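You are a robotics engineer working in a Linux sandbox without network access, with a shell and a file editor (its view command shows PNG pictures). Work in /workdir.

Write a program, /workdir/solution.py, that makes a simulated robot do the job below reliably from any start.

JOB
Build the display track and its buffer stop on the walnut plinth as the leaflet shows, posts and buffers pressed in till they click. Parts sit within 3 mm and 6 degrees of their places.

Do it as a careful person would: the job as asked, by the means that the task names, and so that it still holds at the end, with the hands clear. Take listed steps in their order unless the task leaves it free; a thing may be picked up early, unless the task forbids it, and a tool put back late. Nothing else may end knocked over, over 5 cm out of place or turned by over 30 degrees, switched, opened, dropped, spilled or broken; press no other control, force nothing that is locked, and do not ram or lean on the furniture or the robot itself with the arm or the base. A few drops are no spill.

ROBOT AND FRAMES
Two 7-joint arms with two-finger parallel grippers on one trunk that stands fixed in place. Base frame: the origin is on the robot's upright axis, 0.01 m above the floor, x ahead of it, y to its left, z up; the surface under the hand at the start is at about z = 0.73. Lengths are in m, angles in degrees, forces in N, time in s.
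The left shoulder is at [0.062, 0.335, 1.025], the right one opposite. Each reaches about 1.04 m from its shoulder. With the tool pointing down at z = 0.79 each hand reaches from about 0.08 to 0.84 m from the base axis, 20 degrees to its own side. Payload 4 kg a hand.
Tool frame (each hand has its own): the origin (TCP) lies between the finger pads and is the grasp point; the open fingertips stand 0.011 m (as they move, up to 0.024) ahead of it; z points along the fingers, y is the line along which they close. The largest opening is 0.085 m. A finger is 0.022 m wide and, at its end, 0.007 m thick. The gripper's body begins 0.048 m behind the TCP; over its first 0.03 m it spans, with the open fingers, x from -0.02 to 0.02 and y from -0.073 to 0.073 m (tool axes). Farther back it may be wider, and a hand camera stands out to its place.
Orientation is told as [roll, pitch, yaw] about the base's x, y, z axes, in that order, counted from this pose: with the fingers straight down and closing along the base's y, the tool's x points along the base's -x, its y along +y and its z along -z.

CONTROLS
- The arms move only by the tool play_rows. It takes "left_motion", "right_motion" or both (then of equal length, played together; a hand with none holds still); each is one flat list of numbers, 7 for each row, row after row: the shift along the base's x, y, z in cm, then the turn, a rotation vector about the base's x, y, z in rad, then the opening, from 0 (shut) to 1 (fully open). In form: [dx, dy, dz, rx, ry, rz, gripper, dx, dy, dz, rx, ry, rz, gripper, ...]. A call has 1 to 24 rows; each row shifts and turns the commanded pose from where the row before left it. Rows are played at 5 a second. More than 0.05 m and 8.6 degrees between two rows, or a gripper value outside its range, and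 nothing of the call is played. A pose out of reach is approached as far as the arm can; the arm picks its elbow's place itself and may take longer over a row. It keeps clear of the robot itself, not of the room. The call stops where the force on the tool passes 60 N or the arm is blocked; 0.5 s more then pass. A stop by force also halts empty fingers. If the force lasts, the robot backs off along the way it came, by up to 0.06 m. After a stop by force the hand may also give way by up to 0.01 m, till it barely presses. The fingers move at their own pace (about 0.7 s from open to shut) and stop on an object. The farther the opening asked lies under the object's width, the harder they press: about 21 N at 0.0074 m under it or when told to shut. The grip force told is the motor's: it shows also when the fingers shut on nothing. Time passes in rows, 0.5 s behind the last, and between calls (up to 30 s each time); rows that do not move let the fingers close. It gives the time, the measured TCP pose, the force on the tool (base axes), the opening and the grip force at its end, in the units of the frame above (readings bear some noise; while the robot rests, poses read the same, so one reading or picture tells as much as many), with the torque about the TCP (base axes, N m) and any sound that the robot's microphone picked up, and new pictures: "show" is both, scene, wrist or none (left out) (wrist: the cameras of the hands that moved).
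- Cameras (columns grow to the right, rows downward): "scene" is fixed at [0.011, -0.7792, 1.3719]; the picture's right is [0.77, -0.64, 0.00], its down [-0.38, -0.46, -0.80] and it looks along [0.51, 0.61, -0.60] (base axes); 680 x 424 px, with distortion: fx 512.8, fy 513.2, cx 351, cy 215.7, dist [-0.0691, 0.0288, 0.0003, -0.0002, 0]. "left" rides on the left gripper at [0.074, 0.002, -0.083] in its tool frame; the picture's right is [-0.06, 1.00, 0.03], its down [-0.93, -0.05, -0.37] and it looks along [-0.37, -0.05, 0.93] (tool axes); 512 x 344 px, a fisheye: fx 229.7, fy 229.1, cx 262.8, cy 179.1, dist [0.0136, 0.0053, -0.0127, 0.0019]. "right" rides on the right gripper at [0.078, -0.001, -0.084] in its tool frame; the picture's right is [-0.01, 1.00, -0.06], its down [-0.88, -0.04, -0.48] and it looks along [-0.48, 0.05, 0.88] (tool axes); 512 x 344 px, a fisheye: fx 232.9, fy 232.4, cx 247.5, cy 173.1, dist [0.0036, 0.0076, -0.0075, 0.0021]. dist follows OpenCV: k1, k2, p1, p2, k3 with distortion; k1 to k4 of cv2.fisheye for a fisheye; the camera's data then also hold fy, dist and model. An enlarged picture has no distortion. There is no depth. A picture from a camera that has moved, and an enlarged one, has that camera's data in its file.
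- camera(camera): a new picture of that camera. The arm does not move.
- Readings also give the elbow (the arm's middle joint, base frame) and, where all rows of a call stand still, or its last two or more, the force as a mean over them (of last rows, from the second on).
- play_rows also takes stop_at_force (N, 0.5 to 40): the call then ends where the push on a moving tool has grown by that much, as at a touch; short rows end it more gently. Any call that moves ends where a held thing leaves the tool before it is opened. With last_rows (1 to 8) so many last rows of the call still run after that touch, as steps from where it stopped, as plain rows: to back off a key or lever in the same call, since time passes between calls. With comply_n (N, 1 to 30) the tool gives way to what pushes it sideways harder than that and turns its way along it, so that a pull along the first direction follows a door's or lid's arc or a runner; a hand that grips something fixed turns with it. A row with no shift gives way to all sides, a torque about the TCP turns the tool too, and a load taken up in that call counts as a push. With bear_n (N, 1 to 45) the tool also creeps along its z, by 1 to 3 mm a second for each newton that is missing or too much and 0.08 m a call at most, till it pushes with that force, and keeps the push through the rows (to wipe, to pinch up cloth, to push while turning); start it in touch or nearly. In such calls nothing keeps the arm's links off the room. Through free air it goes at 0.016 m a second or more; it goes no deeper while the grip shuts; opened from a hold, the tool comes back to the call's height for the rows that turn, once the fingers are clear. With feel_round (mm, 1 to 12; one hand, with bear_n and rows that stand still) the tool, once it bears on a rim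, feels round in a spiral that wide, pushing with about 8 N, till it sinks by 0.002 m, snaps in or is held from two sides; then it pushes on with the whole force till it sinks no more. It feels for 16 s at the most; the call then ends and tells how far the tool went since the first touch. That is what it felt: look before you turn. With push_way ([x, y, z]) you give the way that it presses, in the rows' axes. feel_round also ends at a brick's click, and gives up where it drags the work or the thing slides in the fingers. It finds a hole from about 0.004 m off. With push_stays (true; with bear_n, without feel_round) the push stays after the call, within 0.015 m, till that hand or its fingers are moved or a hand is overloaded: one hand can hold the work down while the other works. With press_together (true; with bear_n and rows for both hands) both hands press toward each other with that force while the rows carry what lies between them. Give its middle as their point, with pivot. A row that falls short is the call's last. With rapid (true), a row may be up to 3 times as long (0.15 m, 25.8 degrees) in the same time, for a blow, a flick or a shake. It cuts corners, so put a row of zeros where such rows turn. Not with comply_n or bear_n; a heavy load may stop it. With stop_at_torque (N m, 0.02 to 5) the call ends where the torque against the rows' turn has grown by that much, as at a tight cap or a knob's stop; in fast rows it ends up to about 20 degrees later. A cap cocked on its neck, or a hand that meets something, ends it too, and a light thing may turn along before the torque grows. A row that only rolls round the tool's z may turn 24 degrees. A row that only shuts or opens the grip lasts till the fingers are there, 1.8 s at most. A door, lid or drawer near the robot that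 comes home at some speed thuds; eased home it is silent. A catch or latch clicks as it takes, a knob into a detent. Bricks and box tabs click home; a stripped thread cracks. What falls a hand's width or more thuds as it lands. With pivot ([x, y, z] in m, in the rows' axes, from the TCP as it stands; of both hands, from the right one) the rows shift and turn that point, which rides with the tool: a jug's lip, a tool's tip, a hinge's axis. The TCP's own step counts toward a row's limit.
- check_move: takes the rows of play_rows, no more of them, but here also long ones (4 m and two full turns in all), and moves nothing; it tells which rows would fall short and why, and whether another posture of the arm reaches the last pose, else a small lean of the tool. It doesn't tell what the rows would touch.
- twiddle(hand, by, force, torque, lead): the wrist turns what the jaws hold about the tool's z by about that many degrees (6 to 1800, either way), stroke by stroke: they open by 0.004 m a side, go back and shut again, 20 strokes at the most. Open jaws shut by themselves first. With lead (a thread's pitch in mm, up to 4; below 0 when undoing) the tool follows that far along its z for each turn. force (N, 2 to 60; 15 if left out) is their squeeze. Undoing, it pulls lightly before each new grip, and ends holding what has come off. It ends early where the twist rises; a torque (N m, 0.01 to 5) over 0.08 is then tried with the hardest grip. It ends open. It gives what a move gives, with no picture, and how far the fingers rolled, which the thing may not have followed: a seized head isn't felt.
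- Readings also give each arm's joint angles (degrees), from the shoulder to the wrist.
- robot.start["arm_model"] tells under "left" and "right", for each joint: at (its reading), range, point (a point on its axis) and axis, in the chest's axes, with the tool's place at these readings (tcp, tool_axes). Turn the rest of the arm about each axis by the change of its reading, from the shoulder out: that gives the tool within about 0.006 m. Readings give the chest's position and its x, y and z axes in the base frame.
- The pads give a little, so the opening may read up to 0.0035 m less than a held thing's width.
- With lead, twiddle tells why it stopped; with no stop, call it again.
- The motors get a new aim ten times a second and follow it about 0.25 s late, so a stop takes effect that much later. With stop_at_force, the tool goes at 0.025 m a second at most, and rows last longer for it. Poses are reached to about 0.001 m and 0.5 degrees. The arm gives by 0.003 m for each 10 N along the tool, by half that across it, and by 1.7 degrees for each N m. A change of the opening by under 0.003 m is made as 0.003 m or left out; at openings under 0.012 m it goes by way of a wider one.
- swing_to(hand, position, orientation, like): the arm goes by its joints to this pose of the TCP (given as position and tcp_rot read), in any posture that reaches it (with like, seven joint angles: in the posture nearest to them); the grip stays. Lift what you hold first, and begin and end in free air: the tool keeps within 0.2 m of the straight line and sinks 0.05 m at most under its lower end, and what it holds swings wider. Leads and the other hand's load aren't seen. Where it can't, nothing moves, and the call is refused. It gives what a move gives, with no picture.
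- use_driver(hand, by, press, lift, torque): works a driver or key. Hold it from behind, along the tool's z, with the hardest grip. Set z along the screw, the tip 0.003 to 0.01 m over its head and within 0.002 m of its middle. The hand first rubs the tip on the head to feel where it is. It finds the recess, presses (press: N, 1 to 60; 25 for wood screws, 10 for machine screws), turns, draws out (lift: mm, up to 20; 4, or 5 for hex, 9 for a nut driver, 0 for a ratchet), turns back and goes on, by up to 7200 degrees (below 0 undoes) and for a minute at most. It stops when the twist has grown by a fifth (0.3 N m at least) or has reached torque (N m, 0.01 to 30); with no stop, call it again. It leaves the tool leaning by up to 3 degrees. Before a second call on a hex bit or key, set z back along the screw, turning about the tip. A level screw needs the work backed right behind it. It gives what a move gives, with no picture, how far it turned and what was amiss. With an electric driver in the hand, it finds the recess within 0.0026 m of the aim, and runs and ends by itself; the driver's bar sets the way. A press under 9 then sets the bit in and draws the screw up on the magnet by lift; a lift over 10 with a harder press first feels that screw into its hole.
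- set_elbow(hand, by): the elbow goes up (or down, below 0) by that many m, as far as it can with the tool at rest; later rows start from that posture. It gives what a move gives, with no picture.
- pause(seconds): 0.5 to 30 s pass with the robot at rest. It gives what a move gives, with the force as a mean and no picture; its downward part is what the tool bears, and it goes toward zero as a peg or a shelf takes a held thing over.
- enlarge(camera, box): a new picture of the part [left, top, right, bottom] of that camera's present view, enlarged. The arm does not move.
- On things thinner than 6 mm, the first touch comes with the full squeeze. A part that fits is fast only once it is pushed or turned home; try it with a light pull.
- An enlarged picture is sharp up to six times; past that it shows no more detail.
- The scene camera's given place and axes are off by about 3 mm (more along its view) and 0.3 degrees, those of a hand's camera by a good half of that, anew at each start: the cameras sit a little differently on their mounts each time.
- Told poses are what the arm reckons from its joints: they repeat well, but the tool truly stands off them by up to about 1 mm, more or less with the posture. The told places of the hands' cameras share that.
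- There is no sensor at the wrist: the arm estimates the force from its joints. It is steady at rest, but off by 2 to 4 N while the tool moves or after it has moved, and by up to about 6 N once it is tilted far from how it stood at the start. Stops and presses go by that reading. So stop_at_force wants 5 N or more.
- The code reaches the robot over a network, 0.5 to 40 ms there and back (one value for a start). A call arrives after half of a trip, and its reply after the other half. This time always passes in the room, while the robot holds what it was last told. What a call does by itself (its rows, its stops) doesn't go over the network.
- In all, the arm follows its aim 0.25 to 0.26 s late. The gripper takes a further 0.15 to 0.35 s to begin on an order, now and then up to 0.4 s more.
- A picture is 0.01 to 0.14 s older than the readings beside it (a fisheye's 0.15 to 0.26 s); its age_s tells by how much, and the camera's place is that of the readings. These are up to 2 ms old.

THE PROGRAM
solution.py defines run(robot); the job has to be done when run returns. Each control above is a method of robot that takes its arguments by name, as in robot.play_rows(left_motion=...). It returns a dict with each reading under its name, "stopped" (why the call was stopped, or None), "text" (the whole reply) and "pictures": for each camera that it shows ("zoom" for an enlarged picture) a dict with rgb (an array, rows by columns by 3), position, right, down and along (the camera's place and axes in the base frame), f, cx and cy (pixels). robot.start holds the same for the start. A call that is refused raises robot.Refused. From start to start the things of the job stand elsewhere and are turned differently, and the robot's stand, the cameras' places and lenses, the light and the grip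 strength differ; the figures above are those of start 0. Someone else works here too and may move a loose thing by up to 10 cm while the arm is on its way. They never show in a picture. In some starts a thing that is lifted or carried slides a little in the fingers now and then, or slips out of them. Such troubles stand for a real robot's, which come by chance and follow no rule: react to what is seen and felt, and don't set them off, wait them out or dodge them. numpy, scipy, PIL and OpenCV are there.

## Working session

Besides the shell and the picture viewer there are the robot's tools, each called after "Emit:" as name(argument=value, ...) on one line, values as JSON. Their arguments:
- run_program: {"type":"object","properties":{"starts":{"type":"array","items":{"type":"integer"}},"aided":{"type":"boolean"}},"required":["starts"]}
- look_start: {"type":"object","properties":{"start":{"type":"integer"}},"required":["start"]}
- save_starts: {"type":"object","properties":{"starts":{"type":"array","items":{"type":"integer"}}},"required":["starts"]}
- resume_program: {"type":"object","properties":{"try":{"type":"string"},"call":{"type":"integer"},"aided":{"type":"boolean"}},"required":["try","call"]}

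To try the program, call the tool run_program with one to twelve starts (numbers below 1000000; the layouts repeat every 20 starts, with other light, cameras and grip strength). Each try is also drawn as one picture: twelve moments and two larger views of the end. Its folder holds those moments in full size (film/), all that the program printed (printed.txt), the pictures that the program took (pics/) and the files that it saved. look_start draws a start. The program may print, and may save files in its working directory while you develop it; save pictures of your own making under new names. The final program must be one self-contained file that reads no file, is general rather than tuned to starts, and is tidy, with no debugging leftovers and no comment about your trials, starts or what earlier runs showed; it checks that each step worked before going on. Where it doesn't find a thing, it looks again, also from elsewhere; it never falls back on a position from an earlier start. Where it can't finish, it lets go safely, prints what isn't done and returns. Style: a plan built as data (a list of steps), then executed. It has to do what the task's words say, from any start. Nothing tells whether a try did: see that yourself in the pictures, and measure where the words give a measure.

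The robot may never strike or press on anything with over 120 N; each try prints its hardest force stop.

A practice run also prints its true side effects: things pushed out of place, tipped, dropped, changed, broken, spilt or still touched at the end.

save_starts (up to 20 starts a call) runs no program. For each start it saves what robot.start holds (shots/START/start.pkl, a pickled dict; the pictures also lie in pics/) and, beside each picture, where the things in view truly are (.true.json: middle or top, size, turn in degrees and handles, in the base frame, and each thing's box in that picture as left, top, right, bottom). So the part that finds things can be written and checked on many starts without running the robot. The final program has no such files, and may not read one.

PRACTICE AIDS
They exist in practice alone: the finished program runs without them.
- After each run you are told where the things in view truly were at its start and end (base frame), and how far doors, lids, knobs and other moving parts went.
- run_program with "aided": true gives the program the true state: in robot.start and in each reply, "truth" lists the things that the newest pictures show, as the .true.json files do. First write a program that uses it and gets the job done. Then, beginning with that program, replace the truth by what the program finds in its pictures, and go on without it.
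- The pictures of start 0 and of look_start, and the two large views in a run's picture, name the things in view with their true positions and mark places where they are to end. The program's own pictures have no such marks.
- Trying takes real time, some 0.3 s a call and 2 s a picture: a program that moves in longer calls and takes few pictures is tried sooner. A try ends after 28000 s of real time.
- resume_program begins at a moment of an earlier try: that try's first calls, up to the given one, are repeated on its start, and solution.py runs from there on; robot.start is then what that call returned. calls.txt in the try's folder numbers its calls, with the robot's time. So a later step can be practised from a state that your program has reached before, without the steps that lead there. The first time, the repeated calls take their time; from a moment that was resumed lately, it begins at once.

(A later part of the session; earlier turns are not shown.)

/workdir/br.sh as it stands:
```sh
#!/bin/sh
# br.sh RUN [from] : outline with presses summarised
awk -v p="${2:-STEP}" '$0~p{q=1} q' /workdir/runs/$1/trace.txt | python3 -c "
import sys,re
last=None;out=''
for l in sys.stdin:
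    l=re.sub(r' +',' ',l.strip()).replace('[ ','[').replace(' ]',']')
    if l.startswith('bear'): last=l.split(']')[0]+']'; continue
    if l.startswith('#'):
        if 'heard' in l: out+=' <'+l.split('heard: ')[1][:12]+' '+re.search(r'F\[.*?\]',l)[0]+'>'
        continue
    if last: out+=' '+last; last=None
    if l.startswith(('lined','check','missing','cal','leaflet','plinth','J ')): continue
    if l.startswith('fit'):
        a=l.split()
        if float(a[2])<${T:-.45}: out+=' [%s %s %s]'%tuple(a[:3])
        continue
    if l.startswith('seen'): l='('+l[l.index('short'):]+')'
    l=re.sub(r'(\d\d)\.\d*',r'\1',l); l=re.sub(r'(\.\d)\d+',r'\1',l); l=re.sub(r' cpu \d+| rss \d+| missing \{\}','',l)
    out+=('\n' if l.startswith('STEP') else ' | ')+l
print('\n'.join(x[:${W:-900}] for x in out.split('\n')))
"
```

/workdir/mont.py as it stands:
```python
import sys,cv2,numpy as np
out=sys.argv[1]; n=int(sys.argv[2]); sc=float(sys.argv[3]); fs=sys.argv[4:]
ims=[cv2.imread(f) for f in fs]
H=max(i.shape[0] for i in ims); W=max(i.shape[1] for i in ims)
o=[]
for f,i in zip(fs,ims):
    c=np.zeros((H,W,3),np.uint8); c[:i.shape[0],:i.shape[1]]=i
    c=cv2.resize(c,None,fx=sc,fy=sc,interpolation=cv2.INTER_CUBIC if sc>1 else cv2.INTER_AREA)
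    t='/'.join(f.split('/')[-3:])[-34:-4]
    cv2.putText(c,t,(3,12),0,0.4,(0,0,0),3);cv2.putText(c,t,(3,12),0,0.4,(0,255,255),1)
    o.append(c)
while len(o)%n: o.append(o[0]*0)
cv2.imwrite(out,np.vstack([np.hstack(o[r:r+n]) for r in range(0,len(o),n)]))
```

Emit:
run_program(starts=[167,168,169,170,171,172,173,174])

```text
start 167: the program ran to its end; ended at 1036 s after 736 calls; force stops 0; side effects: none; picture: runs/075_start167/film.png
truly, at the start (base frame, m): walnut track plinth middle [0.581, 0.1, 0.749], turned -89.0 degrees; oak sleeper middle [0.507, 0.563, 0.747], turned 53.0 degrees; oak sleeper middle [0.448, 0.332, 0.747], turned -79.0 degrees; oak sleeper middle [0.541, 0.413, 0.747], turned -92.0 degrees; oak sleeper middle [0.597, 0.345, 0.747], turned -68.0 degrees; oak sleeper middle [0.712, 0.508, 0.747], turned -166.0 degrees; oak sleeper middle [0.432, 0.403, 0.747], turned 141.0 degrees; black rail middle [0.436, 0.055, 0.754], turned -86.0 degrees; black rail middle [0.476, 0.058, 0.754], turned -86.0 degrees; red stop beam middle [0.632, -0.319, 0.746], turned -1.0 degrees; brass stop lantern middle [0.512, -0.13, 0.758], turned -164.0 degrees; buffer stop post middle [0.622, -0.173, 0.785], turned 103.0 degrees; buffer stop post middle [0.679, -0.16, 0.785], turned 103.0 degrees; black buffer middle [0.729, -0.12, 0.747], turned 149.0 degrees; black buffer middle [0.6, -0.097, 0.747], turned 94.0 degrees; buffer parts holder middle [0.657, -0.195, 0.747], turned -77.0 degrees
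truly, at the end (base frame, m): walnut track plinth middle [0.582, 0.099, 0.749], turned -89.0 degrees; oak sleeper middle [0.582, 0.107, 0.763], turned 91.0 degrees; oak sleeper middle [0.58, 0.199, 0.763], turned -89.0 degrees; oak sleeper middle [0.58, 0.245, 0.763], turned -89.0 degrees; oak sleeper middle [0.583, 0.015, 0.763], turned 91.0 degrees; oak sleeper middle [0.581, 0.153, 0.763], turned 91.0 degrees; oak sleeper middle [0.582, 0.061, 0.763], turned -89.0 degrees; black rail middle [0.544, 0.127, 0.774], turned -89.0 degrees; black rail middle [0.619, 0.128, 0.774], turned 91.0 degrees; red stop beam middle [0.583, -0.03, 0.821], turned -179.0 degrees; brass stop lantern middle [0.583, -0.03, 0.843], turned -161.0 degrees; buffer stop post middle [0.529, -0.041, 0.79], turned -89.0 degrees; buffer stop post middle [0.638, -0.04, 0.789], turned -89.0 degrees; black buffer middle [0.552, -0.018, 0.821], turned 1.0 degrees; black buffer middle [0.615, -0.018, 0.821], turned 2.0 degrees; black pin cap middle [0.355, 0.578, 0.746], turned -81.0 degrees
buffer 2: the fingers did not get hold of the part

start 168: the program ran to its end; ended at 905 s after 676 calls; force stops 0; side effects: none; picture: runs/075_start168/film.png
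truly, at the start (base frame, m): walnut track plinth middle [0.546, 0.114, 0.751], turned -86.0 degrees; oak sleeper middle [0.389, 0.294, 0.749], turned -52.0 degrees; oak sleeper middle [0.514, 0.459, 0.749], turned -179.0 degrees; oak sleeper middle [0.379, 0.529, 0.749], turned -35.0 degrees; oak sleeper middle [0.416, -0.258, 0.749], turned 38.0 degrees; oak sleeper middle [0.629, 0.463, 0.749], turned -131.0 degrees; oak sleeper middle [0.719, 0.378, 0.749], turned -103.0 degrees; black rail middle [0.367, 0.093, 0.756], turned -83.0 degrees; black rail middle [0.404, 0.098, 0.756], turned -83.0 degrees; red stop beam middle [0.446, 0.368, 0.748], turned -14.0 degrees; brass stop lantern middle [0.557, -0.105, 0.759], turned 161.0 degrees; buffer stop post middle [0.555, -0.18, 0.784], turned 67.0 degrees; buffer stop post middle [0.605, -0.201, 0.784], turned 67.0 degrees; black buffer middle [0.391, -0.135, 0.749], turned 78.0 degrees; black buffer middle [0.651, -0.27, 0.749], turned -143.0 degrees; grooved rail holder middle [0.385, 0.096, 0.747], turned -83.0 degrees
truly, at the end (base frame, m): walnut track plinth middle [0.547, 0.112, 0.751], turned -86.0 degrees; oak sleeper middle [0.54, 0.204, 0.763], turned -86.0 degrees; oak sleeper middle [0.537, 0.246, 0.763], turned 94.0 degrees; oak sleeper middle [0.543, 0.162, 0.763], turned -86.0 degrees; oak sleeper middle [0.549, 0.078, 0.763], turned -86.0 degrees; oak sleeper middle [0.546, 0.119, 0.763], turned -86.0 degrees; oak sleeper middle [0.552, 0.035, 0.763], turned 94.0 degrees; black rail middle [0.51, 0.136, 0.774], turned -86.0 degrees; black rail middle [0.579, 0.141, 0.774], turned -86.0 degrees; red stop beam middle [0.555, -0.007, 0.817], turned -176.0 degrees; brass stop lantern middle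 [0.555, -0.007, 0.837], turned 140.0 degrees; buffer stop post middle [0.506, -0.02, 0.788], turned -86.0 degrees; buffer stop post middle [0.606, -0.012, 0.788], turned -86.0 degrees; black buffer middle [0.583, 0.006, 0.817], turned 5.0 degrees; black buffer middle [0.526, 0.002, 0.817], turned 5.0 degrees; black pin cap middle [0.48, 0.595, 0.749], turned -126.0 degrees

start 169: the program ran to its end; ended at 847 s after 596 calls; force stops 0; side effects: none; picture: runs/075_start169/film.png
truly, at the start (base frame, m): walnut track plinth middle [0.54, -0.111, 0.749], turned -89.0 degrees; oak sleeper middle [0.463, 0.128, 0.747], turned -77.0 degrees; oak sleeper middle [0.49, 0.373, 0.747], turned 127.0 degrees; oak sleeper middle [0.415, 0.233, 0.747], turned -13.0 degrees; oak sleeper middle [0.415, -0.437, 0.747], turned 22.0 degrees; oak sleeper middle [0.651, 0.189, 0.747], turned -130.0 degrees; oak sleeper middle [0.62, 0.328, 0.747], turned -12.0 degrees; black rail middle [0.383, -0.072, 0.754], turned -84.0 degrees; black rail middle [0.422, -0.068, 0.754], turned -84.0 degrees; red stop beam middle [0.522, 0.203, 0.746], turned -179.0 degrees; brass stop lantern middle [0.413, -0.296, 0.758], turned 115.0 degrees; buffer stop post middle [0.485, -0.365, 0.784], turned 99.0 degrees; buffer stop post middle [0.541, -0.355, 0.784], turned 99.0 degrees; black buffer middle [0.602, -0.498, 0.747], turned -104.0 degrees; black buffer middle [0.374, -0.308, 0.747], turned 86.0 degrees; display track leaflet middle [0.731, -0.089, 0.869], turned -90.0 degrees
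truly, at the end (base frame, m): walnut track plinth middle [0.54, -0.112, 0.749], turned -89.0 degrees; oak sleeper middle [0.54, -0.148, 0.762], turned -89.0 degrees; oak sleeper middle [0.539, -0.059, 0.762], turned -89.0 degrees; oak sleeper middle [0.537, 0.03, 0.762], turned 91.0 degrees; oak sleeper middle [0.538, -0.015, 0.762], turned 91.0 degrees; oak sleeper middle [0.541, -0.193, 0.762], turned 91.0 degrees; oak sleeper middle [0.54, -0.103, 0.762], turned -89.0 degrees; black rail middle [0.503, -0.084, 0.774], turned -89.0 degrees; black rail middle [0.576, -0.082, 0.774], turned -89.0 degrees; red stop beam middle [0.542, -0.237, 0.819], turned -179.0 degrees; brass stop lantern middle [0.542, -0.237, 0.84], turned -17.0 degrees; buffer stop post middle [0.49, -0.248, 0.788], turned -89.0 degrees; buffer stop post middle [0.595, -0.246, 0.788], turned -89.0 degrees; black buffer middle [0.572, -0.225, 0.819], turned 2.0 degrees; black buffer middle [0.511, -0.226, 0.819], turned 0.0 degrees; black pin cap middle [0.365, 0.454, 0.747], turned -149.0 degrees

start 170: the program ran to its end; ended at 928 s after 621 calls; force stops 0; side effects: none; picture: runs/075_start170/film.png
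truly, at the start (base frame, m): walnut track plinth middle [0.597, 0.127, 0.758], turned 102.0 degrees; oak sleeper middle [0.495, 0.456, 0.756], turned -103.0 degrees; oak sleeper middle [0.535, -0.285, 0.756], turned 176.0 degrees; oak sleeper middle [0.474, 0.401, 0.756], turned -78.0 degrees; oak sleeper middle [0.759, 0.371, 0.756], turned -100.0 degrees; oak sleeper middle [0.603, 0.378, 0.756], turned -79.0 degrees; oak sleeper middle [0.458, 0.341, 0.756], turned -99.0 degrees; black rail middle [0.453, 0.041, 0.763], turned -85.0 degrees; black rail middle [0.49, 0.044, 0.763], turned -85.0 degrees; red stop beam middle [0.636, 0.477, 0.755], turned -46.0 degrees; brass stop lantern middle [0.566, -0.093, 0.766], turned 125.0 degrees; buffer stop post middle [0.638, -0.18, 0.791], turned 83.0 degrees; buffer stop post middle [0.691, -0.186, 0.791], turned 83.0 degrees; black buffer middle [0.59, -0.17, 0.756], turned -14.0 degrees; black buffer middle [0.779, -0.309, 0.756], turned 75.0 degrees; grooved rail holder middle [0.472, 0.043, 0.754], turned -85.0 degrees
truly, at the end (base frame, m): walnut track plinth middle [0.597, 0.128, 0.758], turned 102.0 degrees; oak sleeper middle [0.616, 0.038, 0.771], turned 102.0 degrees; oak sleeper middle [0.582, 0.203, 0.771], turned -78.0 degrees; oak sleeper middle [0.624, -0.003, 0.771], turned 102.0 degrees; oak sleeper middle [0.59, 0.162, 0.771], turned 102.0 degrees; oak sleeper middle [0.599, 0.121, 0.771], turned -78.0 degrees; oak sleeper middle [0.607, 0.079, 0.771], turned 101.0 degrees; black rail middle [0.569, 0.096, 0.781], turned -78.0 degrees; black rail middle [0.636, 0.109, 0.781], turned -78.0 degrees; red stop beam middle [0.574, 0.244, 0.824], turned 12.0 degrees; brass stop lantern middle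 [0.573, 0.245, 0.844], turned 89.0 degrees; buffer stop post middle [0.62, 0.264, 0.795], turned 102.0 degrees; buffer stop post middle [0.523, 0.244, 0.795], turned 102.0 degrees; black buffer middle [0.604, 0.24, 0.824], turned -168.0 degrees; black buffer middle [0.548, 0.228, 0.824], turned 11.0 degrees; black pin cap middle [0.425, 0.567, 0.756], turned -118.0 degrees

start 171: the program ran to its end; ended at 864 s after 622 calls; force stops 0; side effects: none; picture: runs/075_start171/film.png
truly, at the start (base frame, m): walnut track plinth middle [0.51, -0.052, 0.751], turned -100.0 degrees; oak sleeper middle [0.472, 0.272, 0.749], turned -97.0 degrees; oak sleeper middle [0.421, 0.357, 0.749], turned 147.0 degrees; oak sleeper middle [0.518, 0.39, 0.749], turned -146.0 degrees; oak sleeper middle [0.589, 0.175, 0.749], turned -134.0 degrees; oak sleeper middle [0.723, 0.185, 0.749], turned 85.0 degrees; oak sleeper middle [0.741, 0.351, 0.749], turned -105.0 degrees; black rail middle [0.313, -0.068, 0.75], turned 76.0 degrees; black rail middle [0.404, -0.016, 0.756], turned -101.0 degrees; red stop beam middle [0.318, -0.381, 0.748], turned 46.0 degrees; brass stop lantern middle [0.424, -0.44, 0.76], turned -155.0 degrees; buffer stop post middle [0.446, -0.294, 0.788], turned 86.0 degrees; buffer stop post middle [0.506, -0.299, 0.788], turned 86.0 degrees; black buffer middle [0.329, -0.226, 0.749], turned 115.0 degrees; black buffer middle [0.385, -0.259, 0.749], turned -36.0 degrees; buffer parts holder middle [0.474, -0.327, 0.749], turned -94.0 degrees
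truly, at the end (base frame, m): walnut track plinth middle [0.51, -0.052, 0.751], turned -100.0 degrees; oak sleeper middle [0.527, 0.05, 0.765], turned -100.0 degrees; oak sleeper middle [0.535, 0.097, 0.765], turned -100.0 degrees; oak sleeper middle [0.511, -0.044, 0.765], turned -100.0 degrees; oak sleeper middle [0.503, -0.09, 0.765], turned -100.0 degrees; oak sleeper middle [0.495, -0.137, 0.765], turned 80.0 degrees; oak sleeper middle [0.519, 0.003, 0.765], turned -100.0 degrees; black rail middle [0.553, -0.029, 0.777], turned 80.0 degrees; black rail middle [0.477, -0.015, 0.777], turned -100.0 degrees; red stop beam middle [0.488, -0.183, 0.825], turned 170.0 degrees; brass stop lantern middle [0.488, -0.183, 0.847], turned 135.0 degrees; buffer stop post middle [0.541, -0.204, 0.792], turned -100.0 degrees; buffer stop post middle [0.43, -0.185, 0.792], turned -100.0 degrees; black buffer middle [0.458, -0.166, 0.825], turned -8.0 degrees; black buffer middle [0.522, -0.177, 0.825], turned 168.0 degrees; black pin cap middle [0.472, 0.518, 0.748], turned -109.0 degrees
sleeper 6: the sleeper sits askew in the fingers

start 172: the program ran to its end; ended at 1157 s after 805 calls; force stops 0; side effects: none; picture: runs/075_start172/film.png
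truly, at the start (base frame, m): walnut track plinth middle [0.528, -0.056, 0.755], turned -98.0 degrees; oak sleeper middle [0.5, 0.198, 0.753], turned -11.0 degrees; oak sleeper middle [0.522, 0.467, 0.753], turned -1.0 degrees; oak sleeper middle [0.444, 0.353, 0.753], turned -118.0 degrees; oak sleeper middle [0.424, -0.353, 0.753], turned 104.0 degrees; oak sleeper middle [0.443, 0.444, 0.753], turned -153.0 degrees; oak sleeper middle [0.716, 0.396, 0.753], turned -42.0 degrees; black rail middle [0.391, 0.01, 0.76], turned -92.0 degrees; black rail middle [0.427, 0.009, 0.76], turned -92.0 degrees; red stop beam middle [0.744, 0.279, 0.752], turned -37.0 degrees; brass stop lantern middle [0.443, -0.294, 0.763], turned 99.0 degrees; buffer stop post middle [0.556, -0.282, 0.788], turned 85.0 degrees; buffer stop post middle [0.609, -0.286, 0.788], turned 85.0 degrees; black buffer middle [0.716, -0.324, 0.753], turned -63.0 degrees; black buffer middle [0.655, -0.298, 0.753], turned -49.0 degrees; display track leaflet middle [0.736, -0.015, 0.873], turned -92.0 degrees
truly, at the end (base frame, m): walnut track plinth middle [0.528, -0.056, 0.755], turned -98.0 degrees; oak sleeper middle [0.53, -0.048, 0.767], turned -98.0 degrees; oak sleeper middle [0.541, 0.035, 0.767], turned 82.0 degrees; oak sleeper middle [0.524, -0.089, 0.767], turned -98.0 degrees; oak sleeper middle [0.536, -0.007, 0.767], turned -98.0 degrees; oak sleeper middle [0.547, 0.076, 0.767], turned -98.0 degrees; oak sleeper middle [0.518, -0.131, 0.767], turned -98.0 degrees; black rail middle [0.498, -0.024, 0.778], turned -98.0 degrees; black rail middle [0.566, -0.034, 0.778], turned -98.0 degrees; red stop beam middle [0.512, -0.172, 0.821], turned 172.0 degrees; brass stop lantern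 middle [0.512, -0.171, 0.84], turned 16.0 degrees; buffer stop post middle [0.462, -0.175, 0.792], turned -98.0 degrees; buffer stop post middle [0.56, -0.188, 0.792], turned -98.0 degrees; black buffer middle [0.541, -0.165, 0.82], turned 170.0 degrees; black buffer middle [0.485, -0.157, 0.82], turned -7.0 degrees; black pin cap middle [0.427, 0.532, 0.753], turned -107.0 degrees

start 173: the program ran to its end; ended at 814 s after 602 calls; force stops 0; side effects: none; picture: runs/075_start173/film.png
truly, at the start (base frame, m): walnut track plinth middle [0.464, -0.107, 0.743], turned -88.0 degrees; oak sleeper middle [0.33, 0.172, 0.741], turned -13.0 degrees; oak sleeper middle [0.484, 0.136, 0.741], turned 22.0 degrees; oak sleeper middle [0.619, 0.307, 0.741], turned -81.0 degrees; oak sleeper middle [0.592, 0.128, 0.741], turned -95.0 degrees; oak sleeper middle [0.589, 0.201, 0.741], turned 47.0 degrees; oak sleeper middle [0.36, -0.382, 0.741], turned -151.0 degrees; black rail middle [0.322, -0.063, 0.748], turned -89.0 degrees; black rail middle [0.36, -0.062, 0.748], turned -89.0 degrees; red stop beam middle [0.43, 0.312, 0.74], turned 152.0 degrees; brass stop lantern middle [0.396, -0.513, 0.752], turned 102.0 degrees; buffer stop post middle [0.471, -0.392, 0.777], turned 90.0 degrees; buffer stop post middle [0.527, -0.392, 0.777], turned 90.0 degrees; black buffer middle [0.29, -0.221, 0.741], turned 159.0 degrees; black buffer middle [0.596, -0.512, 0.741], turned -5.0 degrees; buffer parts holder middle [0.499, -0.42, 0.741], turned -90.0 degrees
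truly, at the end (base frame, m): walnut track plinth middle [0.465, -0.108, 0.743], turned -88.0 degrees; oak sleeper middle [0.465, -0.1, 0.756], turned 92.0 degrees; oak sleeper middle [0.461, 0.032, 0.756], turned 92.0 degrees; oak sleeper middle [0.463, -0.012, 0.756], turned 92.0 degrees; oak sleeper middle [0.467, -0.188, 0.756], turned 92.0 degrees; oak sleeper middle [0.466, -0.144, 0.756], turned 91.0 degrees; oak sleeper middle [0.464, -0.056, 0.756], turned -88.0 degrees; black rail middle [0.428, -0.08, 0.767], turned -88.0 degrees; black rail middle [0.5, -0.077, 0.767], turned -89.0 degrees; red stop beam middle [0.469, -0.232, 0.812], turned -179.0 degrees; brass stop lantern middle [0.469, -0.232, 0.832], turned 103.0 degrees; buffer stop post middle [0.521, -0.24, 0.781], turned -88.0 degrees; buffer stop post middle [0.417, -0.243, 0.781], turned -88.0 degrees; black buffer middle [0.498, -0.22, 0.812], turned 2.0 degrees; black buffer middle [0.439, -0.221, 0.812], turned 2.0 degrees; black pin cap middle [0.399, 0.499, 0.741], turned -96.0 degrees

start 174: the program ran to its end; ended at 4224 s after 4354 calls; force stops 0; side effects: none; picture: runs/075_start174/film.png
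truly, at the start (base frame, m): walnut track plinth middle [0.467, -0.099, 0.747], turned -104.0 degrees; oak sleeper middle [0.465, 0.347, 0.745], turned -35.0 degrees; oak sleeper middle [0.395, 0.195, 0.745], turned 22.0 degrees; oak sleeper middle [0.498, 0.238, 0.745], turned -176.0 degrees; oak sleeper middle [0.521, 0.147, 0.745], turned -80.0 degrees; oak sleeper middle [0.596, 0.27, 0.745], turned -109.0 degrees; oak sleeper middle [0.58, 0.319, 0.745], turned -98.0 degrees; black rail middle [0.295, -0.046, 0.746], turned -100.0 degrees; black rail middle [0.365, -0.08, 0.752], turned -98.0 degrees; red stop beam middle [0.335, -0.389, 0.744], turned -48.0 degrees; brass stop lantern middle [0.587, -0.315, 0.755], turned -121.0 degrees; buffer stop post middle [0.471, -0.338, 0.781], turned 74.0 degrees; buffer stop post middle [0.523, -0.353, 0.781], turned 74.0 degrees; black buffer middle [0.587, -0.362, 0.745], turned -148.0 degrees; black buffer middle [0.453, -0.474, 0.745], turned -68.0 degrees; buffer parts holder middle [0.49, -0.372, 0.745], turned -106.0 degrees
truly, at the end (base frame, m): walnut track plinth middle [0.468, -0.141, 0.747], turned -109.0 degrees; oak sleeper middle [0.471, -0.133, 0.76], turned -109.0 degrees; oak sleeper middle [0.457, -0.173, 0.76], turned 71.0 degrees; oak sleeper middle [0.511, -0.012, 0.76], turned -109.0 degrees; oak sleeper middle [0.444, -0.214, 0.76], turned 71.0 degrees; oak sleeper middle [0.484, -0.093, 0.76], turned -109.0 degrees; oak sleeper middle [0.498, -0.052, 0.76], turned -109.0 degrees; black rail middle [0.444, -0.103, 0.77], turned -108.0 degrees; black rail middle [0.51, -0.124, 0.77], turned -108.0 degrees; red stop beam middle [0.396, -0.371, 0.759], turned 6.0 degrees; brass stop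 lantern middle [0.587, -0.315, 0.755], turned -121.0 degrees; buffer stop post middle [0.379, -0.247, 0.784], turned -109.0 degrees; buffer stop post middle [0.475, -0.28, 0.785], turned -109.0 degrees; black buffer middle [0.45, -0.246, 0.765], turned -70.0 degrees; black buffer middle [0.453, -0.474, 0.745], turned -68.0 degrees; black pin cap middle [0.422, 0.533, 0.745], turned -74.0 degrees
buffer 1: the buffer does not go into its seat
buffer 1: the buffer does not go into its seat
buffer 1: the buffer does not go into its seat
buffer 1: the buffer does not go into its seat
buffer 1: the buffer does not go into its seat
buffer 1: the buffer does not go into its seat
buffer 1: the buffer does not go into its seat
buffer 1: the buffer is not in its seat
buffer 1: the buffer is wedged
Stopped: buffer 1 could not be fitted. Not done: buffer 1, buffer 2, lantern.
```

```bash
cd /workdir && ./sm.sh 075 | cut -c1-330
```

```text
== 075_start167 4 snaps 0 thuds 0 blocked
  rail 1@6/203: P (0.4 2.9) (2.2 1.4) (-0.4 1.0)
  post 1@8/266: P *36N (0.7 0.9)
  post 2@9/323: P *33N (0.1 0.9)
  beam@10/379: M (0.8 1.1) (0.3 0.3)
  buffer 1@11/429: P 1.3 4.8 *16N (0.6 0.9)
  buffer 2@13/541: f DRAG f S f P 1.2 3.1 *17N (0.3 0.5)
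== 075_start168 4 snaps 0 thuds 0 blocked
  post 1@8/285: P *19N (0.8 0.2)
  post 2@9/326: P *21N (0.7 0.5)
  beam@10/367: M (5.4 2.1) (0.4 0.4)
  buffer 1@11/419: P 1.1 *10N (0.4 0.3)
  buffer 2@12/492: S f P noroute suppressed the right hand has no free way 0.9 4.4 *13N (0.2 0.2)
== 075_start169 4 snaps 0 thuds 0 blocked
  sleeper 1@0/75: P f P (0.0 0.4)
  post 1@9/259: P *10N (2.5 1.5)
  post 2@10/290: P *9N (2.4 1.7)
  buffer 1@12/360: S f P 1.0 5.3 *14N (0.5 0.6)
  buffer 2@14/468: S f P 1.1 4.7 *16N (0.4 0.5)
== 075_start170 4 snaps 0 thuds 0 blocked
  sleeper 2@1/144: P f P (0.0 0.9)
  post 1@9/304: P *10N (0.3 0.2)
  post 2@10/337: P *12N (1.3 1.8)
  buffer 1@12/411: S f P 2.6 *5N (-0.0 0.6)
  buffer 2@14/513: S f P 2.3 *6N (0.1 0.3)
== 075_start171 4 snaps 0 thuds 0 blocked
  sleeper 1@0/80: P f P (0.0 0.8)
  sleeper 6@7/213: f P (0.0 0.7)
  post 1@11/283: P *21N (1.0 0.2)
  post 2@12/324: P *19N (0.4 0.8)
  beam@13/365: M (2.4 1.7) (0.2 0.4)
  buffer 1@14/417: P 0.8 2.0 *16N (0.2 0.7)
  buffer 2@15/517: P 1.3 5.4 *10N (0.1 0.6)
== 075_start172 4 snaps 0 thuds 0 blocked
  post 1@8/306: P *3N (2.4 2.3)
  post 2@9/332: P noroute *1N (1.4 1.8)
  buffer 1@11/411: S f P 0.6 2.4 *23N (0.1 0.5)
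  buffer 2@13/555: f DRAG f DRAG f DRAG f S f P 0.9 2.6 *23N (-0.0 0.7)
== 075_start173 4 snaps 0 thuds 0 blocked
  post 1@8/257: P *8N (2.2 0.8)
  post 2@9/290: P *14N (1.6 1.9)
  beam@10/330: M (4.1 1.1) (0.0 0.6)
  buffer 1@11/378: P 1.6 5.1 *13N (0.4 0.7)
  buffer 2@12/469: S f P 1.8 4.4 *18N (0.2 0.4)
== 075_start174 2 snaps 0 thuds 0 blocked
  post 1@8/256: P *26N (2.1 1.5)
  post 2@9/298: P *22N (2.1 2.0)
  buffer 1@11/376: S f P 0.0 0.0 0.0 0.0 0.0 -0.0 0.1 0.1 0.1 0.0 0.1 0.0 0.1 0.0 0.0 0.0 0.0 -2.3e-05 0.0 0.0 -0.0 -0.0 0.0 0.0 4.7e-05 -0.0 0.0 0.0 0.0 0.0 0.0 0.2 -0.0 -0.0 0.0 0.0 0.0 0.1 0.0 0.1 0.0 0.1 0.0 0.0 -0.0 0.0 0.0 0.0 the buffer does not go into its seat
  buffer 1@13/830: f P -0.0 -0.0 0.0 -0.0 0.1 0.1 0.1 0.1 0.1 0.0 0.1 0.1 0.1 0.0 0.0 0.0 -0.1 0.2 0.1 0.0 0.0 0.0 0.0 0.0 0.0 0.0 0.0 0.0 -0.0 0.0 0.1 -0.0 0.2 0.1 0.1 0.5 -0.2 0.0 0.0 0.0 0.0 0.0 0.0 0.0 0.0 0.0 0.0 0.0 0.0 -0.0 0.2 0.4 the buffer does not go into its seat
  buffer 1@15/1322: f P -0.0 -0.0 -0.0 0.2 0.2 0.2 0.2 0.2 0.2 0.0 0.1 0.0 0.0 0.1 -0.0 0.1 0.0 0.0 0.0 0.0 0.0 0.0 0.0 0.0 0.0 0.0 0.0 0.0 -0.0 0.0 0.2 0.1 0.1 0.1 0.1 0.1 0.0 0.0 0.0 0.2 0.2 0.0 0.1 0.0 -0.0 -0.0 0.0 0.1 0.2 0.1 0.1 0.1 0.1 0.1 0.1 0.0 -0.0 0.2 0.5 the buffer does not go into its seat
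  buffer 1@17/1980: f P -0.0 0.1 0.1 0.0 0.0 -0.0 0.1 0.1 0.1 0.2 0.1 0.2 0.1 0.0 0.1 0.0 0.0 -0.0 0.2 0.2 0.0 -0.0 0.0 0.0 0.0 -0.0 0.2 0.2 0.2 0.2 0.1 0.0 0.1 0.2 0.1 0.0 -0.0 0.2 0.1 0.2 0.1 0.2 0.1 0.2 0.2 0.1 0.0 0.1 0.1 0.1 0.1 0.0 0.1 0.0 0.0 0.0 0.0 0.0 0.0 the buffer does not go into its seat
  buffer 1@19/2620: f P -0.0 0.0 0.0 -0.0 0.1 0.1 0.1 0.1 0.1 0.1 0.1 0.0 0.1 0.1 0.0 -0.0 0.3 0.2 0.0 0.0 0.0 0.0 0.0 0.0 0.0 0.2 0.2 0.2 0.1 0.1 0.1 0.1 0.1 0.0 -0.0 0.0 0.1 -0.0 0.1 0.1 0.2 0.1 0.0 0.1 0.0 0.1 0.1 0.1 0.0 0.1 0.1 0.1 0.1 0.0 0.1 the buffer does not go into its seat
  buffer 1@21/3197: f P 0.0 -0.0 -0.0 -0.0 0.1 0.0 0.1 0.1 0.1 0.1 0.1 0.1 0.0 0.1 -0.0 0.0 -0.0 0.1 0.3 0.0 0.0 0.0 0.0 0.1 0.0 0.0 0.0 0.0 0.0 0.0 0.0 0.0 -0.0 0.0 -0.0 0.0 0.0 0.0 0.0 0.0 0.0 0.1 0.0 0.0 0.0 0.0 0.1 0.2 0.1 0.0 0.1 0.5 the buffer does not go into its seat
  buffer 1@23/3684: f P -0.0 0.0 -0.0 -0.0 0.1 0.2 0.0 0.2 0.2 0.1 0.1 0.1 0.0 0.0 0.2 0.1 0.0 -0.0 0.2 0.2 0.0 0.0 0.0 0.2 0.1 0.2 0.1 0.1 0.1 0.1 0.2 0.1 0.1 0.0 0.0 0.0 0.0 0.2 0.3 -0.1 0.1 0.1 0.1 0.0 0.1 0.0 0.1 0.0 0.0 0.1 0.0 0.0 0.0 0.0 0.3 0.3 the buffer does not go into its seat
  buffer 1@25/4272: f P 3.2 8.3 10 (3.4 1.5) (3.3 0.7) (2.2 3.8) the buffer is not in its seat
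  buffer 1@27/4340: f DRAG the buffer is wedged buffer 1 could not be fitted. Not done: buffer 1, buffer 2, lantern.
```

```bash
cd /workdir && awk '/STEP beam/{q=1} q' runs/075_start174/trace.txt | grep -v "^bear" | head -130 | cut -c1-150 | awk 'NR<=2 || (NR>=22 && NR<=48) || NR>=78'
```

```text
STEP beam call 340 state 10 cpu 82 rss 356 missing {}
PLAN beam at [ 335.46 -391.37  743.95] up [ 0.01 -1.   -0.01] right lean 1 c51 -> left lean 15 c19 MEET [437.19   6.59 837.24] 
  #365 t514 r n17 d[-137.4  -455.9    97.74]  -> [ 319.5 -499.1  977.4] F[-0.1  1.  -0.7] w33.6 g0.1 J7 115.1 | 
  #367 t517 l n9 d[  -1.67 -229.65   20.59]  -> [ 422.  -210.1  872.7] F[-1.   0.9 -0.3] w13.4 g51.7 J7 119.6 | 
  fit83 work 0.74 moved [-0.18  0.55 -0.45] [ 0.03 -0.03  0.17]
  fit84 beam 0.90 moved [ 0.38 -0.09  0.45] [-0.02 -0.09 -0.28]
  #369 t518 l n4 d[ -0.35   0.39 -18.88]  -> [ 421.8 -209.5  853.2] F[-0.4  0.9  0.7] w13.4 g51.8 J7 118.3 | 
  fit85 work 0.70 moved [-0.26 -0.39 -0.29] [-0.02  0.01 -0.02]
  fit86 beam 0.88 moved [-0.35  0.15  0.17] [-0.03 -0.07 -0.05]
  #371 t519 l n2 d[-0.03 -0.64 -2.8 ]  -> [ 421.9 -209.6  850.6] F[-0.8  1.  -0.5] w13.4 g51.3 J7 118.6 | 
lined 21.432996800981766 [ 0.1   0.51 21.63 -1.39 -2.52 -3.8 ]
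  #372 t520 l n2 d[-0.12 -0.51 -2.2 ]  -> [ 422.5 -211.   848. ] F[-0.8  1.5  0.2] w13.4 g51.9 J7 118.1 | 
lined 19.43299680098177 [ 0.74 -0.74 19.03 -1.38 -2.52  4.93]
  #373 t524 l n12 d[  0.01  -0.06 -22.98] {'stop_at_force': 7} -> [ 422.3 -210.2  829.4] F[-1.   1.4  0. ] w13.4 g51.5 J7 117.2 | stopped in row 12 (l
missing 0.3822962784000361
  #374 t525 l n4 d[0. 0. 0.]  -> [ 422.4 -210.2  829.4] F[-0.6  1.  -0.3] w20.5 g0.0 J7 117.2 | 
  #375 t527 l n6 d[-11.38   2.83  43.45]  -> [ 410.8 -207.5  872.8] F[-0.4 -0.7 -0.3] w20.5 g0.0 J7 117.6 | 
  fit87 work 0.68 moved [-0.01 -0.09 -0.11] [-0.09  0.04  0.04]
  fit88 beam 0.91 moved [ 0.35 -0.25 -0.1 ] [ 0.12 -0.07  0.2 ]
  fit89 beam 0.91 moved [ 0.46 -0.26 -0.22] [ 0.18 -0.15  0.21]
  fit90 beam 0.86 moved [-0.03 -0.15 -1.7 ] [0.18 0.09 0.2 ]
  fit91 beam 0.91 moved [ 0.41 -0.26 -2.16] [ 0.19 -0.12  0.21]
  fit92 beam 0.38 moved [-0.39 -0.03 -1.81] [-0.1  -0.79  0.21]
  fit93 beam 0.90 moved [ 0.36 -0.25 -4.11] [ 0.2  -0.1   0.21]
  fit94 beam 0.27 moved [-1.29 -0.04 -0.99] [-0.34 -1.05 -0.13]
  fit95 beam 0.89 moved [ 0.3  -0.24 -6.04] [ 0.21 -0.07  0.21]
  fit96 beam 0.22 moved [ 0.07 -0.46  0.  ] [ 0.15 -0.18 -0.04]
  fit97 beam 0.88 moved [ 0.24 -0.23 -7.98] [ 0.22 -0.04  0.21]
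seen beam [ 0.51 -0.14 -0.22] [ 0.21 -0.1   0.21] short -0.0 off 0.7
  #410 t589 l n6 d[ 0.  0. 45.]  -> [354.5  40.  809.8] F[0.  0.6 1.2] w18.9 g52.0 J7 -23.9 | 
  #412 t593 l n16 d[ 124.75 -215.33   37.52]  -> [ 479.6 -175.   847. ] F[-0.3  1.2  0.7] w18.9 g52.0 J7 63.5 | 
  fit101 work 0.69 moved [ 0.8  -0.4  -0.05] [ 0.04 -0.02 -0.18]
  fit102 beam 0.86 moved [-0.18  0.03  0.19] [-0.17 -0.03  0.03]
  fit103 buffer 0.80 moved [ 0.46 -0.41  0.24] [ 0.22 -0.05 -0.45]
  #414 t595 l n4 d[ -0.37   0.02 -18.34]  -> [ 478.9 -175.4  829.2] F[ 0.1 -0.4  1.4] w18.9 g51.7 J7 63.8 | 
  fit104 work 0.74 moved [-0.34  0.07  0.04] [-0.    0.18  0.15]
  fit105 beam 0.90 moved [-0.1   0.11  0.  ] [-0.09  0.05 -0.11]
  #417 t598 r n11 d[  98.71  180.05 -128.02]  -> [ 418.7 -320.8  850. ] F[-1.4  1.3  0.5] w85.1 g0.0 J7 161.2 | 
  fit106 work 0.67 moved [-0.3   1.05 -0.23] [0.08 0.07 0.02]
  fit107 buffer 0.74 moved [-0.27  0.16 -0.27] [ 0.16 -0.04  0.26]
  #419 t601 r n7 d[0. 0. 0.]  -> [ 418.6 -320.7  850. ] F[-1.3  1.3  0.5] w0.0 g41.9 J7 161.2 | 
  #421 t606 r n24 d[ 32.63  42.26 -23.32]  -> [ 451.2 -279.   827. ] F[-1.7  1.5 -0.3] w0.0 g41.3 J7 -8.3 | 
  #422 t607 r n1 d[0. 0. 0.]  -> [ 451.2 -279.   827. ] F[-1.6  1.3 -0.2] w0.0 g41.6 J7 -8.2 | 
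  #423 t608 r n4 d[  4.14  16.82 -10.  ]  -> [ 455.5 -262.1  816.8] F[-1.1  0.7  0.5] w0.0 g41.7 J7 -6.9 | 
  #424 t610 r n4 d[ 1.66  7.77 -0.15] {'stop_at_force': 8} -> [ 456.6 -254.7  816.7] F[-1.7  0.7 -0.2] w0.0 g41.5 J7 -6.7 | 
  #425 t610 l n2 d[-0.38 -2.87  0.64]  -> [ 478.1 -178.9  829.3] F[-0.1  0.6 -0.1] w18.9 g51.5 J7 63.0 | 
lined 12.716498400490883 [ 2.83 11.66 -0.19  7.71 -7.88  9.54]
  #426 t611 l n2 d[-0.12 -1.29  0.55]  -> [ 478.6 -179.6  829.5] F[-0.4  1.2 -0.4] w18.9 g51.2 J7 63.4 | 
lined 10.716498400490883 [ 3.02 11.03  0.01  8.08 -6.28 -1.4 ]
  #427 t613 l n7 d[-1.45 -5.9   0.02]  -> [ 478.  -183.4  829.6] F[0.9 5.  0.4] w18.9 g51.9 J7 62.8 | 
missing 7.460090702293256
  #428 t614 l n2 d[0. 0. 0.]  -> [ 478.  -183.5  829.6] F[0.8 4.9 0.5] w18.9 g51.5 J7 62.8 | 
  fit108 work 0.72 moved [-0.09 -0.86  0.44] [ 0.26  0.21 -0.06]
  fit109 beam 0.93 moved [-0.05  0.03  0.09] [ 0.09  0.03 -0.23]
  fit110 buffer 0.79 moved [ 0.02 -0.08  0.52] [-0.24  0.06 -0.26]
peg in 0.02798561547882189
  #430 t616 l n3 d[1.96 7.79 0.02]  -> [ 479.1 -177.9  830.1] F[-1.2  0.3  0.4] w18.9 g51.7 J7 63.6 | 
missing 14.388786641881879
  #431 t616 l n2 d[-0.78 -1.49  0.41]  -> [ 478.8 -179.   830. ] F[-1.7  0.9  0.6] w18.9 g51.6 J7 63.4 | 
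lined 12.716498400490883 [ 3.52 12.76  1.1  -2.64 -7.79 -0.41]
  #432 t617 l n2 d[-0.97 -2.35  0.55]  -> [ 477.  -181.3  831. ] F[-1.1  1.7  0.5] w18.9 g51.7 J7 63.1 | 
lined 10.716498400490883 [ 1.77 10.45  2.1  -2.63 -7.79  1.34]
  #433 t619 l n6 d[-1.31 -5.2  -0.01]  -> [ 478.  -184.7  830.8] F[0.3 5.  1.4] w18.9 g51.9 J7 62.6 | 
missing 7.527294478441133
  #434 t620 l n2 d[0. 0. 0.]  -> [ 478.  -184.8  830.7] F[0.3 5.1 1.3] w18.9 g51.8 J7 62.6 | 
  fit111 work 0.74 moved [ 0.13 -1.12  0.63] [ 0.31  0.27 -0.12]
  fit112 beam 0.92 moved [ 0.03 -0.01  0.19] [ 0.12 -0.09 -0.08]
  fit113 buffer 0.77 moved [-0.04  0.01  0.26] [-0.12  0.03 -0.03]
peg in 0.008104588765930204
  #436 t621 l n3 d[1.98 7.76 0.04]  -> [ 478.3 -178.7  831.2] F[-0.4  0.2  1.3] w18.9 g51.7 J7 63.3 | 
missing 14.695843759902143
  #437 t622 l n2 d[ 0.15 -1.96 -2.59]  -> [ 478.  -180.9  827.6] F[0.3 0.  2. ] w18.9 g51.3 J7 63.2 | 
lined 12.716498400490883 [ 2.75 12.09 -1.36 -7.71 -6.76  4.31]
  #438 t623 l n2 d[-0.06 -1.72  1.05]  -> [ 478.6 -182.9  829.1] F[ 0.3 -0.6  0.9] w18.9 g51.9 J7 63.0 | 
lined 10.716498400490883 [ 3.3  10.1   0.14 -7.71 -6.75  2.57]
  #439 t625 l n6 d[-1.35 -5.3  -0.03]  -> [ 478.4 -185.4  828.9] F[0.8 4.2 1.3] w18.9 g51.9 J7 62.6 | 
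missing 8.216634477333274
  #440 t626 l n2 d[0. 0. 0.]  -> [ 478.4 -185.4  828.9] F[0.5 4.4 1.4] w18.9 g51.8 J7 62.6 | 
  fit114 work 0.76 moved [-0.15 -0.08  0.6 ] [0.32 0.21 0.  ]
  fit115 beam 0.93 moved [ 0.03 -0.03  0.09] [ 0.02  0.05 -0.02]
  fit116 buffer 0.79 moved [0.07 0.28 0.21] [-0.05  0.01 -0.03]
peg in 0.019388180467708876
```

```bash
cd /workdir && grep "^J beam" runs/075_start174/trace.txt | head; awk '/STEP beam/{q=1} q' runs/075_start174/trace.txt | grep "fit" | head -5; cd runs/075_start174 && python3 ../../mont.py /tmp/m.png 2 1 f080.jpg f084.jpg f105.jpg f106.jpg
```

```text
J beam slot0 score 0.80 at [ 335.46 -391.37  743.95] up [ 0.01 -1.   -0.01] n0
  fit80 beam 0.79 moved [-0.25  1.28  0.44] [ 0.47  0.2  -0.05]
  fit81 beam 0.84 moved [ 0.02 -0.18  0.12] [0.05 0.31 0.05]
  fit82 beam 0.90 moved [-0.2  -0.19  0.41] [ 0.47 -0.35 -0.21]
  fit83 work 0.74 moved [-0.18  0.55 -0.45] [ 0.03 -0.03  0.17]
  fit84 beam 0.90 moved [ 0.38 -0.09  0.45] [-0.02 -0.09 -0.28]
```

View /tmp/m.png

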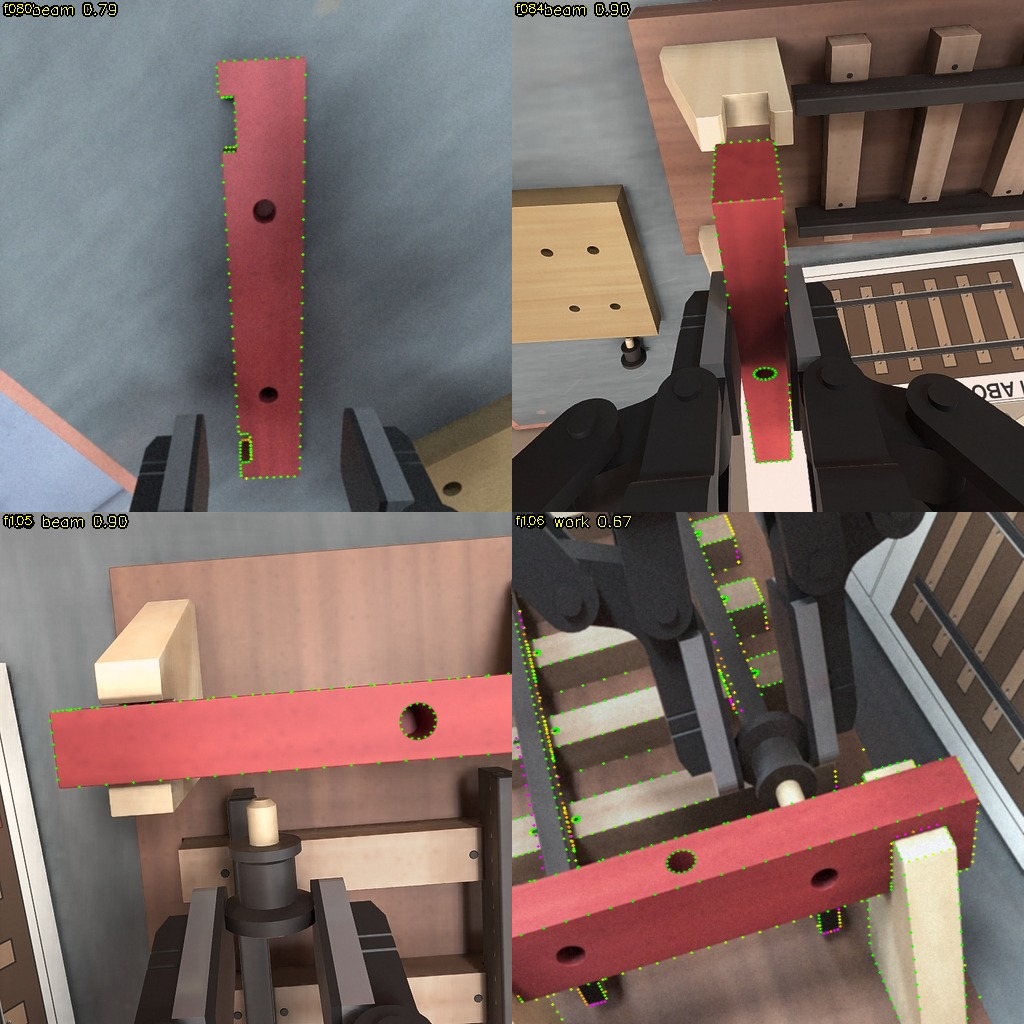

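```bash
cd /workdir && sed -n 1,135p src/20_vision.py; grep -h "^PLAN beam" runs/0[3-7]*/trace.txt | sed 's/.*up \[\([^]]*\)\].*/\1/' | awk '{printf "%d %d %d\n",$1*1.4,$2*1.4,$3*1.4}' | sort | uniq -c
```

```text
# --------------------------------------------------------------------------
# Vision: pictures, and fitting shapes to the edges in them
# --------------------------------------------------------------------------

@dataclass(eq=False)
class Thing:
    kind: str
    shape: Shape
    pose: np.ndarray

    @property
    def place(self):
        return self.pose[:3, 3]

    @property
    def corners(self):
        return apply(self.pose, self.shape.corners)

    @property
    def middle(self):
        corners = self.shape.corners
        return apply(self.pose, (corners.min(axis=0) + corners.max(axis=0)) / 2)

    def at(self, pose):
        return Thing(self.kind, self.shape, pose)

    def distance(self, points):
        return self.shape.distance(apply(inverse(self.pose), points))

    def hides(self, points, eye, swell):
        back = inverse(self.pose)
        return self.shape.hides(apply(back, points), apply(back, eye), swell)


class Group:
    """Things that move as one, standing in for a shape."""

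    def __init__(self, things):
        self.things = things
        self.corners = np.vstack([thing.corners for thing in things])

    def edges(self, eye):
        points, tangents = [], []
        for thing in self.things:
            own_points, own_tangents = thing.shape.edges(apply(inverse(thing.pose), eye))
            points.append(apply(thing.pose, own_points))
            tangents.append(own_tangents @ thing.pose[:3, :3].T)
        return np.vstack(points), np.vstack(tangents)

    def hides(self, points, eye, swell):
        return np.any([thing.hides(points, eye, swell) for thing in self.things], axis=0)


@dataclass(eq=False)
class Mount:
    """The correction to a hand camera's told pose, in the camera's own frame."""
    offset: np.ndarray = field(default_factory=frame)
    doubt: float = 4 * MM


class View:
    """One picture from a hand camera, with whatever rode on that hand at the time."""

    def __init__(self, picture, mount, riders):
        self.picture, self.mount, self.riders = picture, mount, riders
        axes = np.array([picture["right"], picture["down"], picture["along"]]).T
        self.told = frame(picture["position"], Rotation.from_matrix(axes).as_matrix())
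        self.image = picture["rgb"].astype(np.float32)
        self.blurred = lru_cache(maxsize=6)(partial(cv2.GaussianBlur, self.image, (0, 0)))

    @property
    def pose(self):
        return self.told @ self.mount.offset

    @property
    def eye(self):
        return self.pose[:3, 3]

    def project(self, points):
        return lens_project(self.picture, apply(inverse(self.pose), points))

    def frames(self, points, border=3):
        height, width = self.image.shape[:2]
        pixels = self.project(points)
        ahead = unit(points - self.eye) @ self.pose[:3, 2] > 0.53
        return ahead & np.all((pixels > border) & (pixels < (width - 1 - border, height - 1 - border)), axis=-1)

    def shows(self, points, others=()):
        """Which points lie in the picture with nothing known in front of them."""
        seen = self.frames(points)
        for thing in (*self.riders, *others):
            if seen.any():
                seen[seen] = ~thing.hides(points[seen], self.eye, self.mount.doubt)
        return seen

    def sample(self, points, image=None):
        pixels = self.project(points).astype(np.float32)
        image = self.image if image is None else image
        return cv2.remap(image, pixels, None, cv2.INTER_LINEAR, borderMode=cv2.BORDER_REPLICATE)


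def lens_project(lens, points):
    """Pixels of points given in the camera's frame."""
    flat, depth = points[..., :2], points[..., 2:]
    if lens.get("model") == "fisheye":
        off = np.arctan2(np.linalg.norm(flat, axis=-1, keepdims=True), depth)
        flat = unit(flat) * off * (1 + sum(k * off ** (2 * i + 2) for i, k in enumerate(lens["dist"])))
    else:
        flat = flat / np.maximum(depth, 1e-3)
    return flat * (lens["f"], lens.get("fy", lens["f"])) + (lens["cx"], lens["cy"]) - 0.5


PEAKS = 6


@dataclass
class Probes:
    """Points on a thing's edges, each with the picture's edges found across it and its share in the vote."""
    points: np.ndarray
    normals: np.ndarray
    offsets: np.ndarray
    strengths: np.ndarray
    grain: np.ndarray
    shares: np.ndarray

    @staticmethod
    def joined(sets):
        return Probes(*(np.concatenate(column) for column in zip(*(vars(s).values() for s in sets))))

    def match(self, moved, blur):
        """For probes moved that far along their normals: each one's best edge and how well it is met."""
        misses = (self.offsets - np.float32(moved)[..., None]) / np.float32(np.maximum(blur, self.grain))[:, None]
        weights = self.strengths * np.exp(-0.5 * np.minimum(misses ** 2, 60))
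        best = weights.argmax(axis=-1)
        return self.offsets[np.arange(len(self.offsets)), best], np.take_along_axis(weights, best[..., None], -1)[..., 0]
      3 0 -1 0
      1 0 0 1
     67 0 1 0
```

```bash
cd /workdir && grep "^PLAN beam" runs/0[3-7]*/trace.txt | grep -v "up \[ *-\?0[.0-9]* *1\. " | cut -c1-200; sed -n 135,277p src/20_vision.py | grep -n "^def \|^class " ; cat dev/trace.py | head -60
```

```text
runs/032_start117/trace.txt:PLAN beam at [588.62  -4.18 819.44] up [-0.  0.  1.] right lean 0 c0 -> right lean 0 c0  
runs/032_start119/trace.txt:PLAN beam at [ 261.72 -492.2   750.07] up [ 0.01 -1.   -0.  ] right lean 15 c46 -> left lean 15 c29 MEET [484.04   5.66 842.6 ] 
runs/052_start122/trace.txt:PLAN beam at [674.94 423.42 754.86] up [-0.   -1.    0.03] left lean 2 c52 -> right lean 15 c13 MEET [461.52 377.14 822.99] 
runs/075_start174/trace.txt:PLAN beam at [ 335.46 -391.37  743.95] up [ 0.01 -1.   -0.01] right lean 1 c51 -> left lean 15 c19 MEET [437.19   6.59 837.24] 
4:def probe(thing, view, reach, others=()):
34:def shares(points, tangents, normals, eye, width):
43:def settle(probes, rates, doubt, blur, tries=1, pull=0.0):
68:def motion_rates(probes, centre):
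72:def best_fit(options):
76:def best_few(options):
80:def fit(thing, views, doubt, others=(), axes=np.eye(3)):
110:def calibrate(plinth, scale, views):

import pickle,time,traceback,os
np.set_printoptions(precision=2,suppress=True,linewidth=200)
_L=open('trace.txt','w'); _N=[0,0]
import builtins
def note(*a): builtins.print(*a,file=_L,flush=True)
def ps(T): return f"{T[:3,3]*1000} {Rotation.from_matrix(T[:3,:3]).as_euler('xyz',degrees=True)}"
class Spy:
    def __init__(s,r): s._r=r; s.start=r.start; s.Refused=r.Refused; s.truth=r.start.get('truth')
    def __getattr__(s,n):
        def f(**k):
            r=getattr(s._r,n)(**k); _N[0]+=1
            if r.get('truth'): s.truth=r['truth']
            if n in('play_rows','swing_to','pause'):
                for h in HANDS:
                    if h+'_motion' in k or k.get('hand')==h:
                        m=np.array(k.get(h+'_motion',[0]*7)).reshape(-1,7); o={a:b for a,b in k.items() if 'motion' not in a and n=='play_rows'}
                        extra=[l for l in r['text'].split('\n') if l.strip() and not l.startswith(('left_','right_','chest','time_s')) and 'joints allow' not in l and not l.startswith('stops so far')]
                        note(f"  #{_N[0]} t{r['time_s']:.0f} {h[0]} n{len(m)} d{m[:,:3].sum(0)*10} {o or ''} -> {np.array(r[h+'_position'])*1000} F{np.array(r[h+'_contact_force'])} w{r[h+'_gripper_width']*1000:.1f} g{r[h+'_grip_force']} J7 {r[h+'_joint angles'][6]} | {' '.join(extra).replace('the force on the tool changed by as much as was asked; the commanded pose now lies on the row','FORCE')[:330]}")
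            elif n=='check_move' and 'fall short' in r['text']: note('  check:',r['text'][:300])
            return r
        return f
def draw(things,v,others=(),label=''):
    im=v.picture['rgb'][:,:,::-1].copy()
    for t in things:
        p=probe(t,v,1.2*MM,[o for o in others if o is not t])
        if not len(p.points): continue
        w=p.match(np.zeros(len(p.points)),.3*MM)[1]
        for u,a in zip(v.project(p.points),w):
            cv2.circle(im,tuple(int(c*16) for c in u),12,(0,int(255*min(1,2*a)),int(255*min(1,2-2*a))) if a>.25 else (255,0,255),-1,cv2.LINE_AA,4)
    cv2.putText(im,label,(3,14),0,.5,(0,0,0),3); cv2.putText(im,label,(3,14),0,.5,(0,255,255),1)
    return im
_fit=fit
def fit(thing,views,doubt,others=(),axes=np.eye(3)):
    t,sc=_fit(thing,views,doubt,others,axes)
    if not QUIET[0]:
        _N[1]+=1; d=step_between(thing.pose,t.pose)
        note(f"  fit{_N[1]} {thing.kind} {sc:.2f} moved {d[:3]*1000} {np.degrees(d[3:])}")
        cv2.imwrite(f'f{_N[1]:03d}.jpg',draw([t],views[-1],others,f'{_N[1]} {thing.kind} {sc:.2f}'),[1,92])
    return t,sc
QUIET=[False]
```

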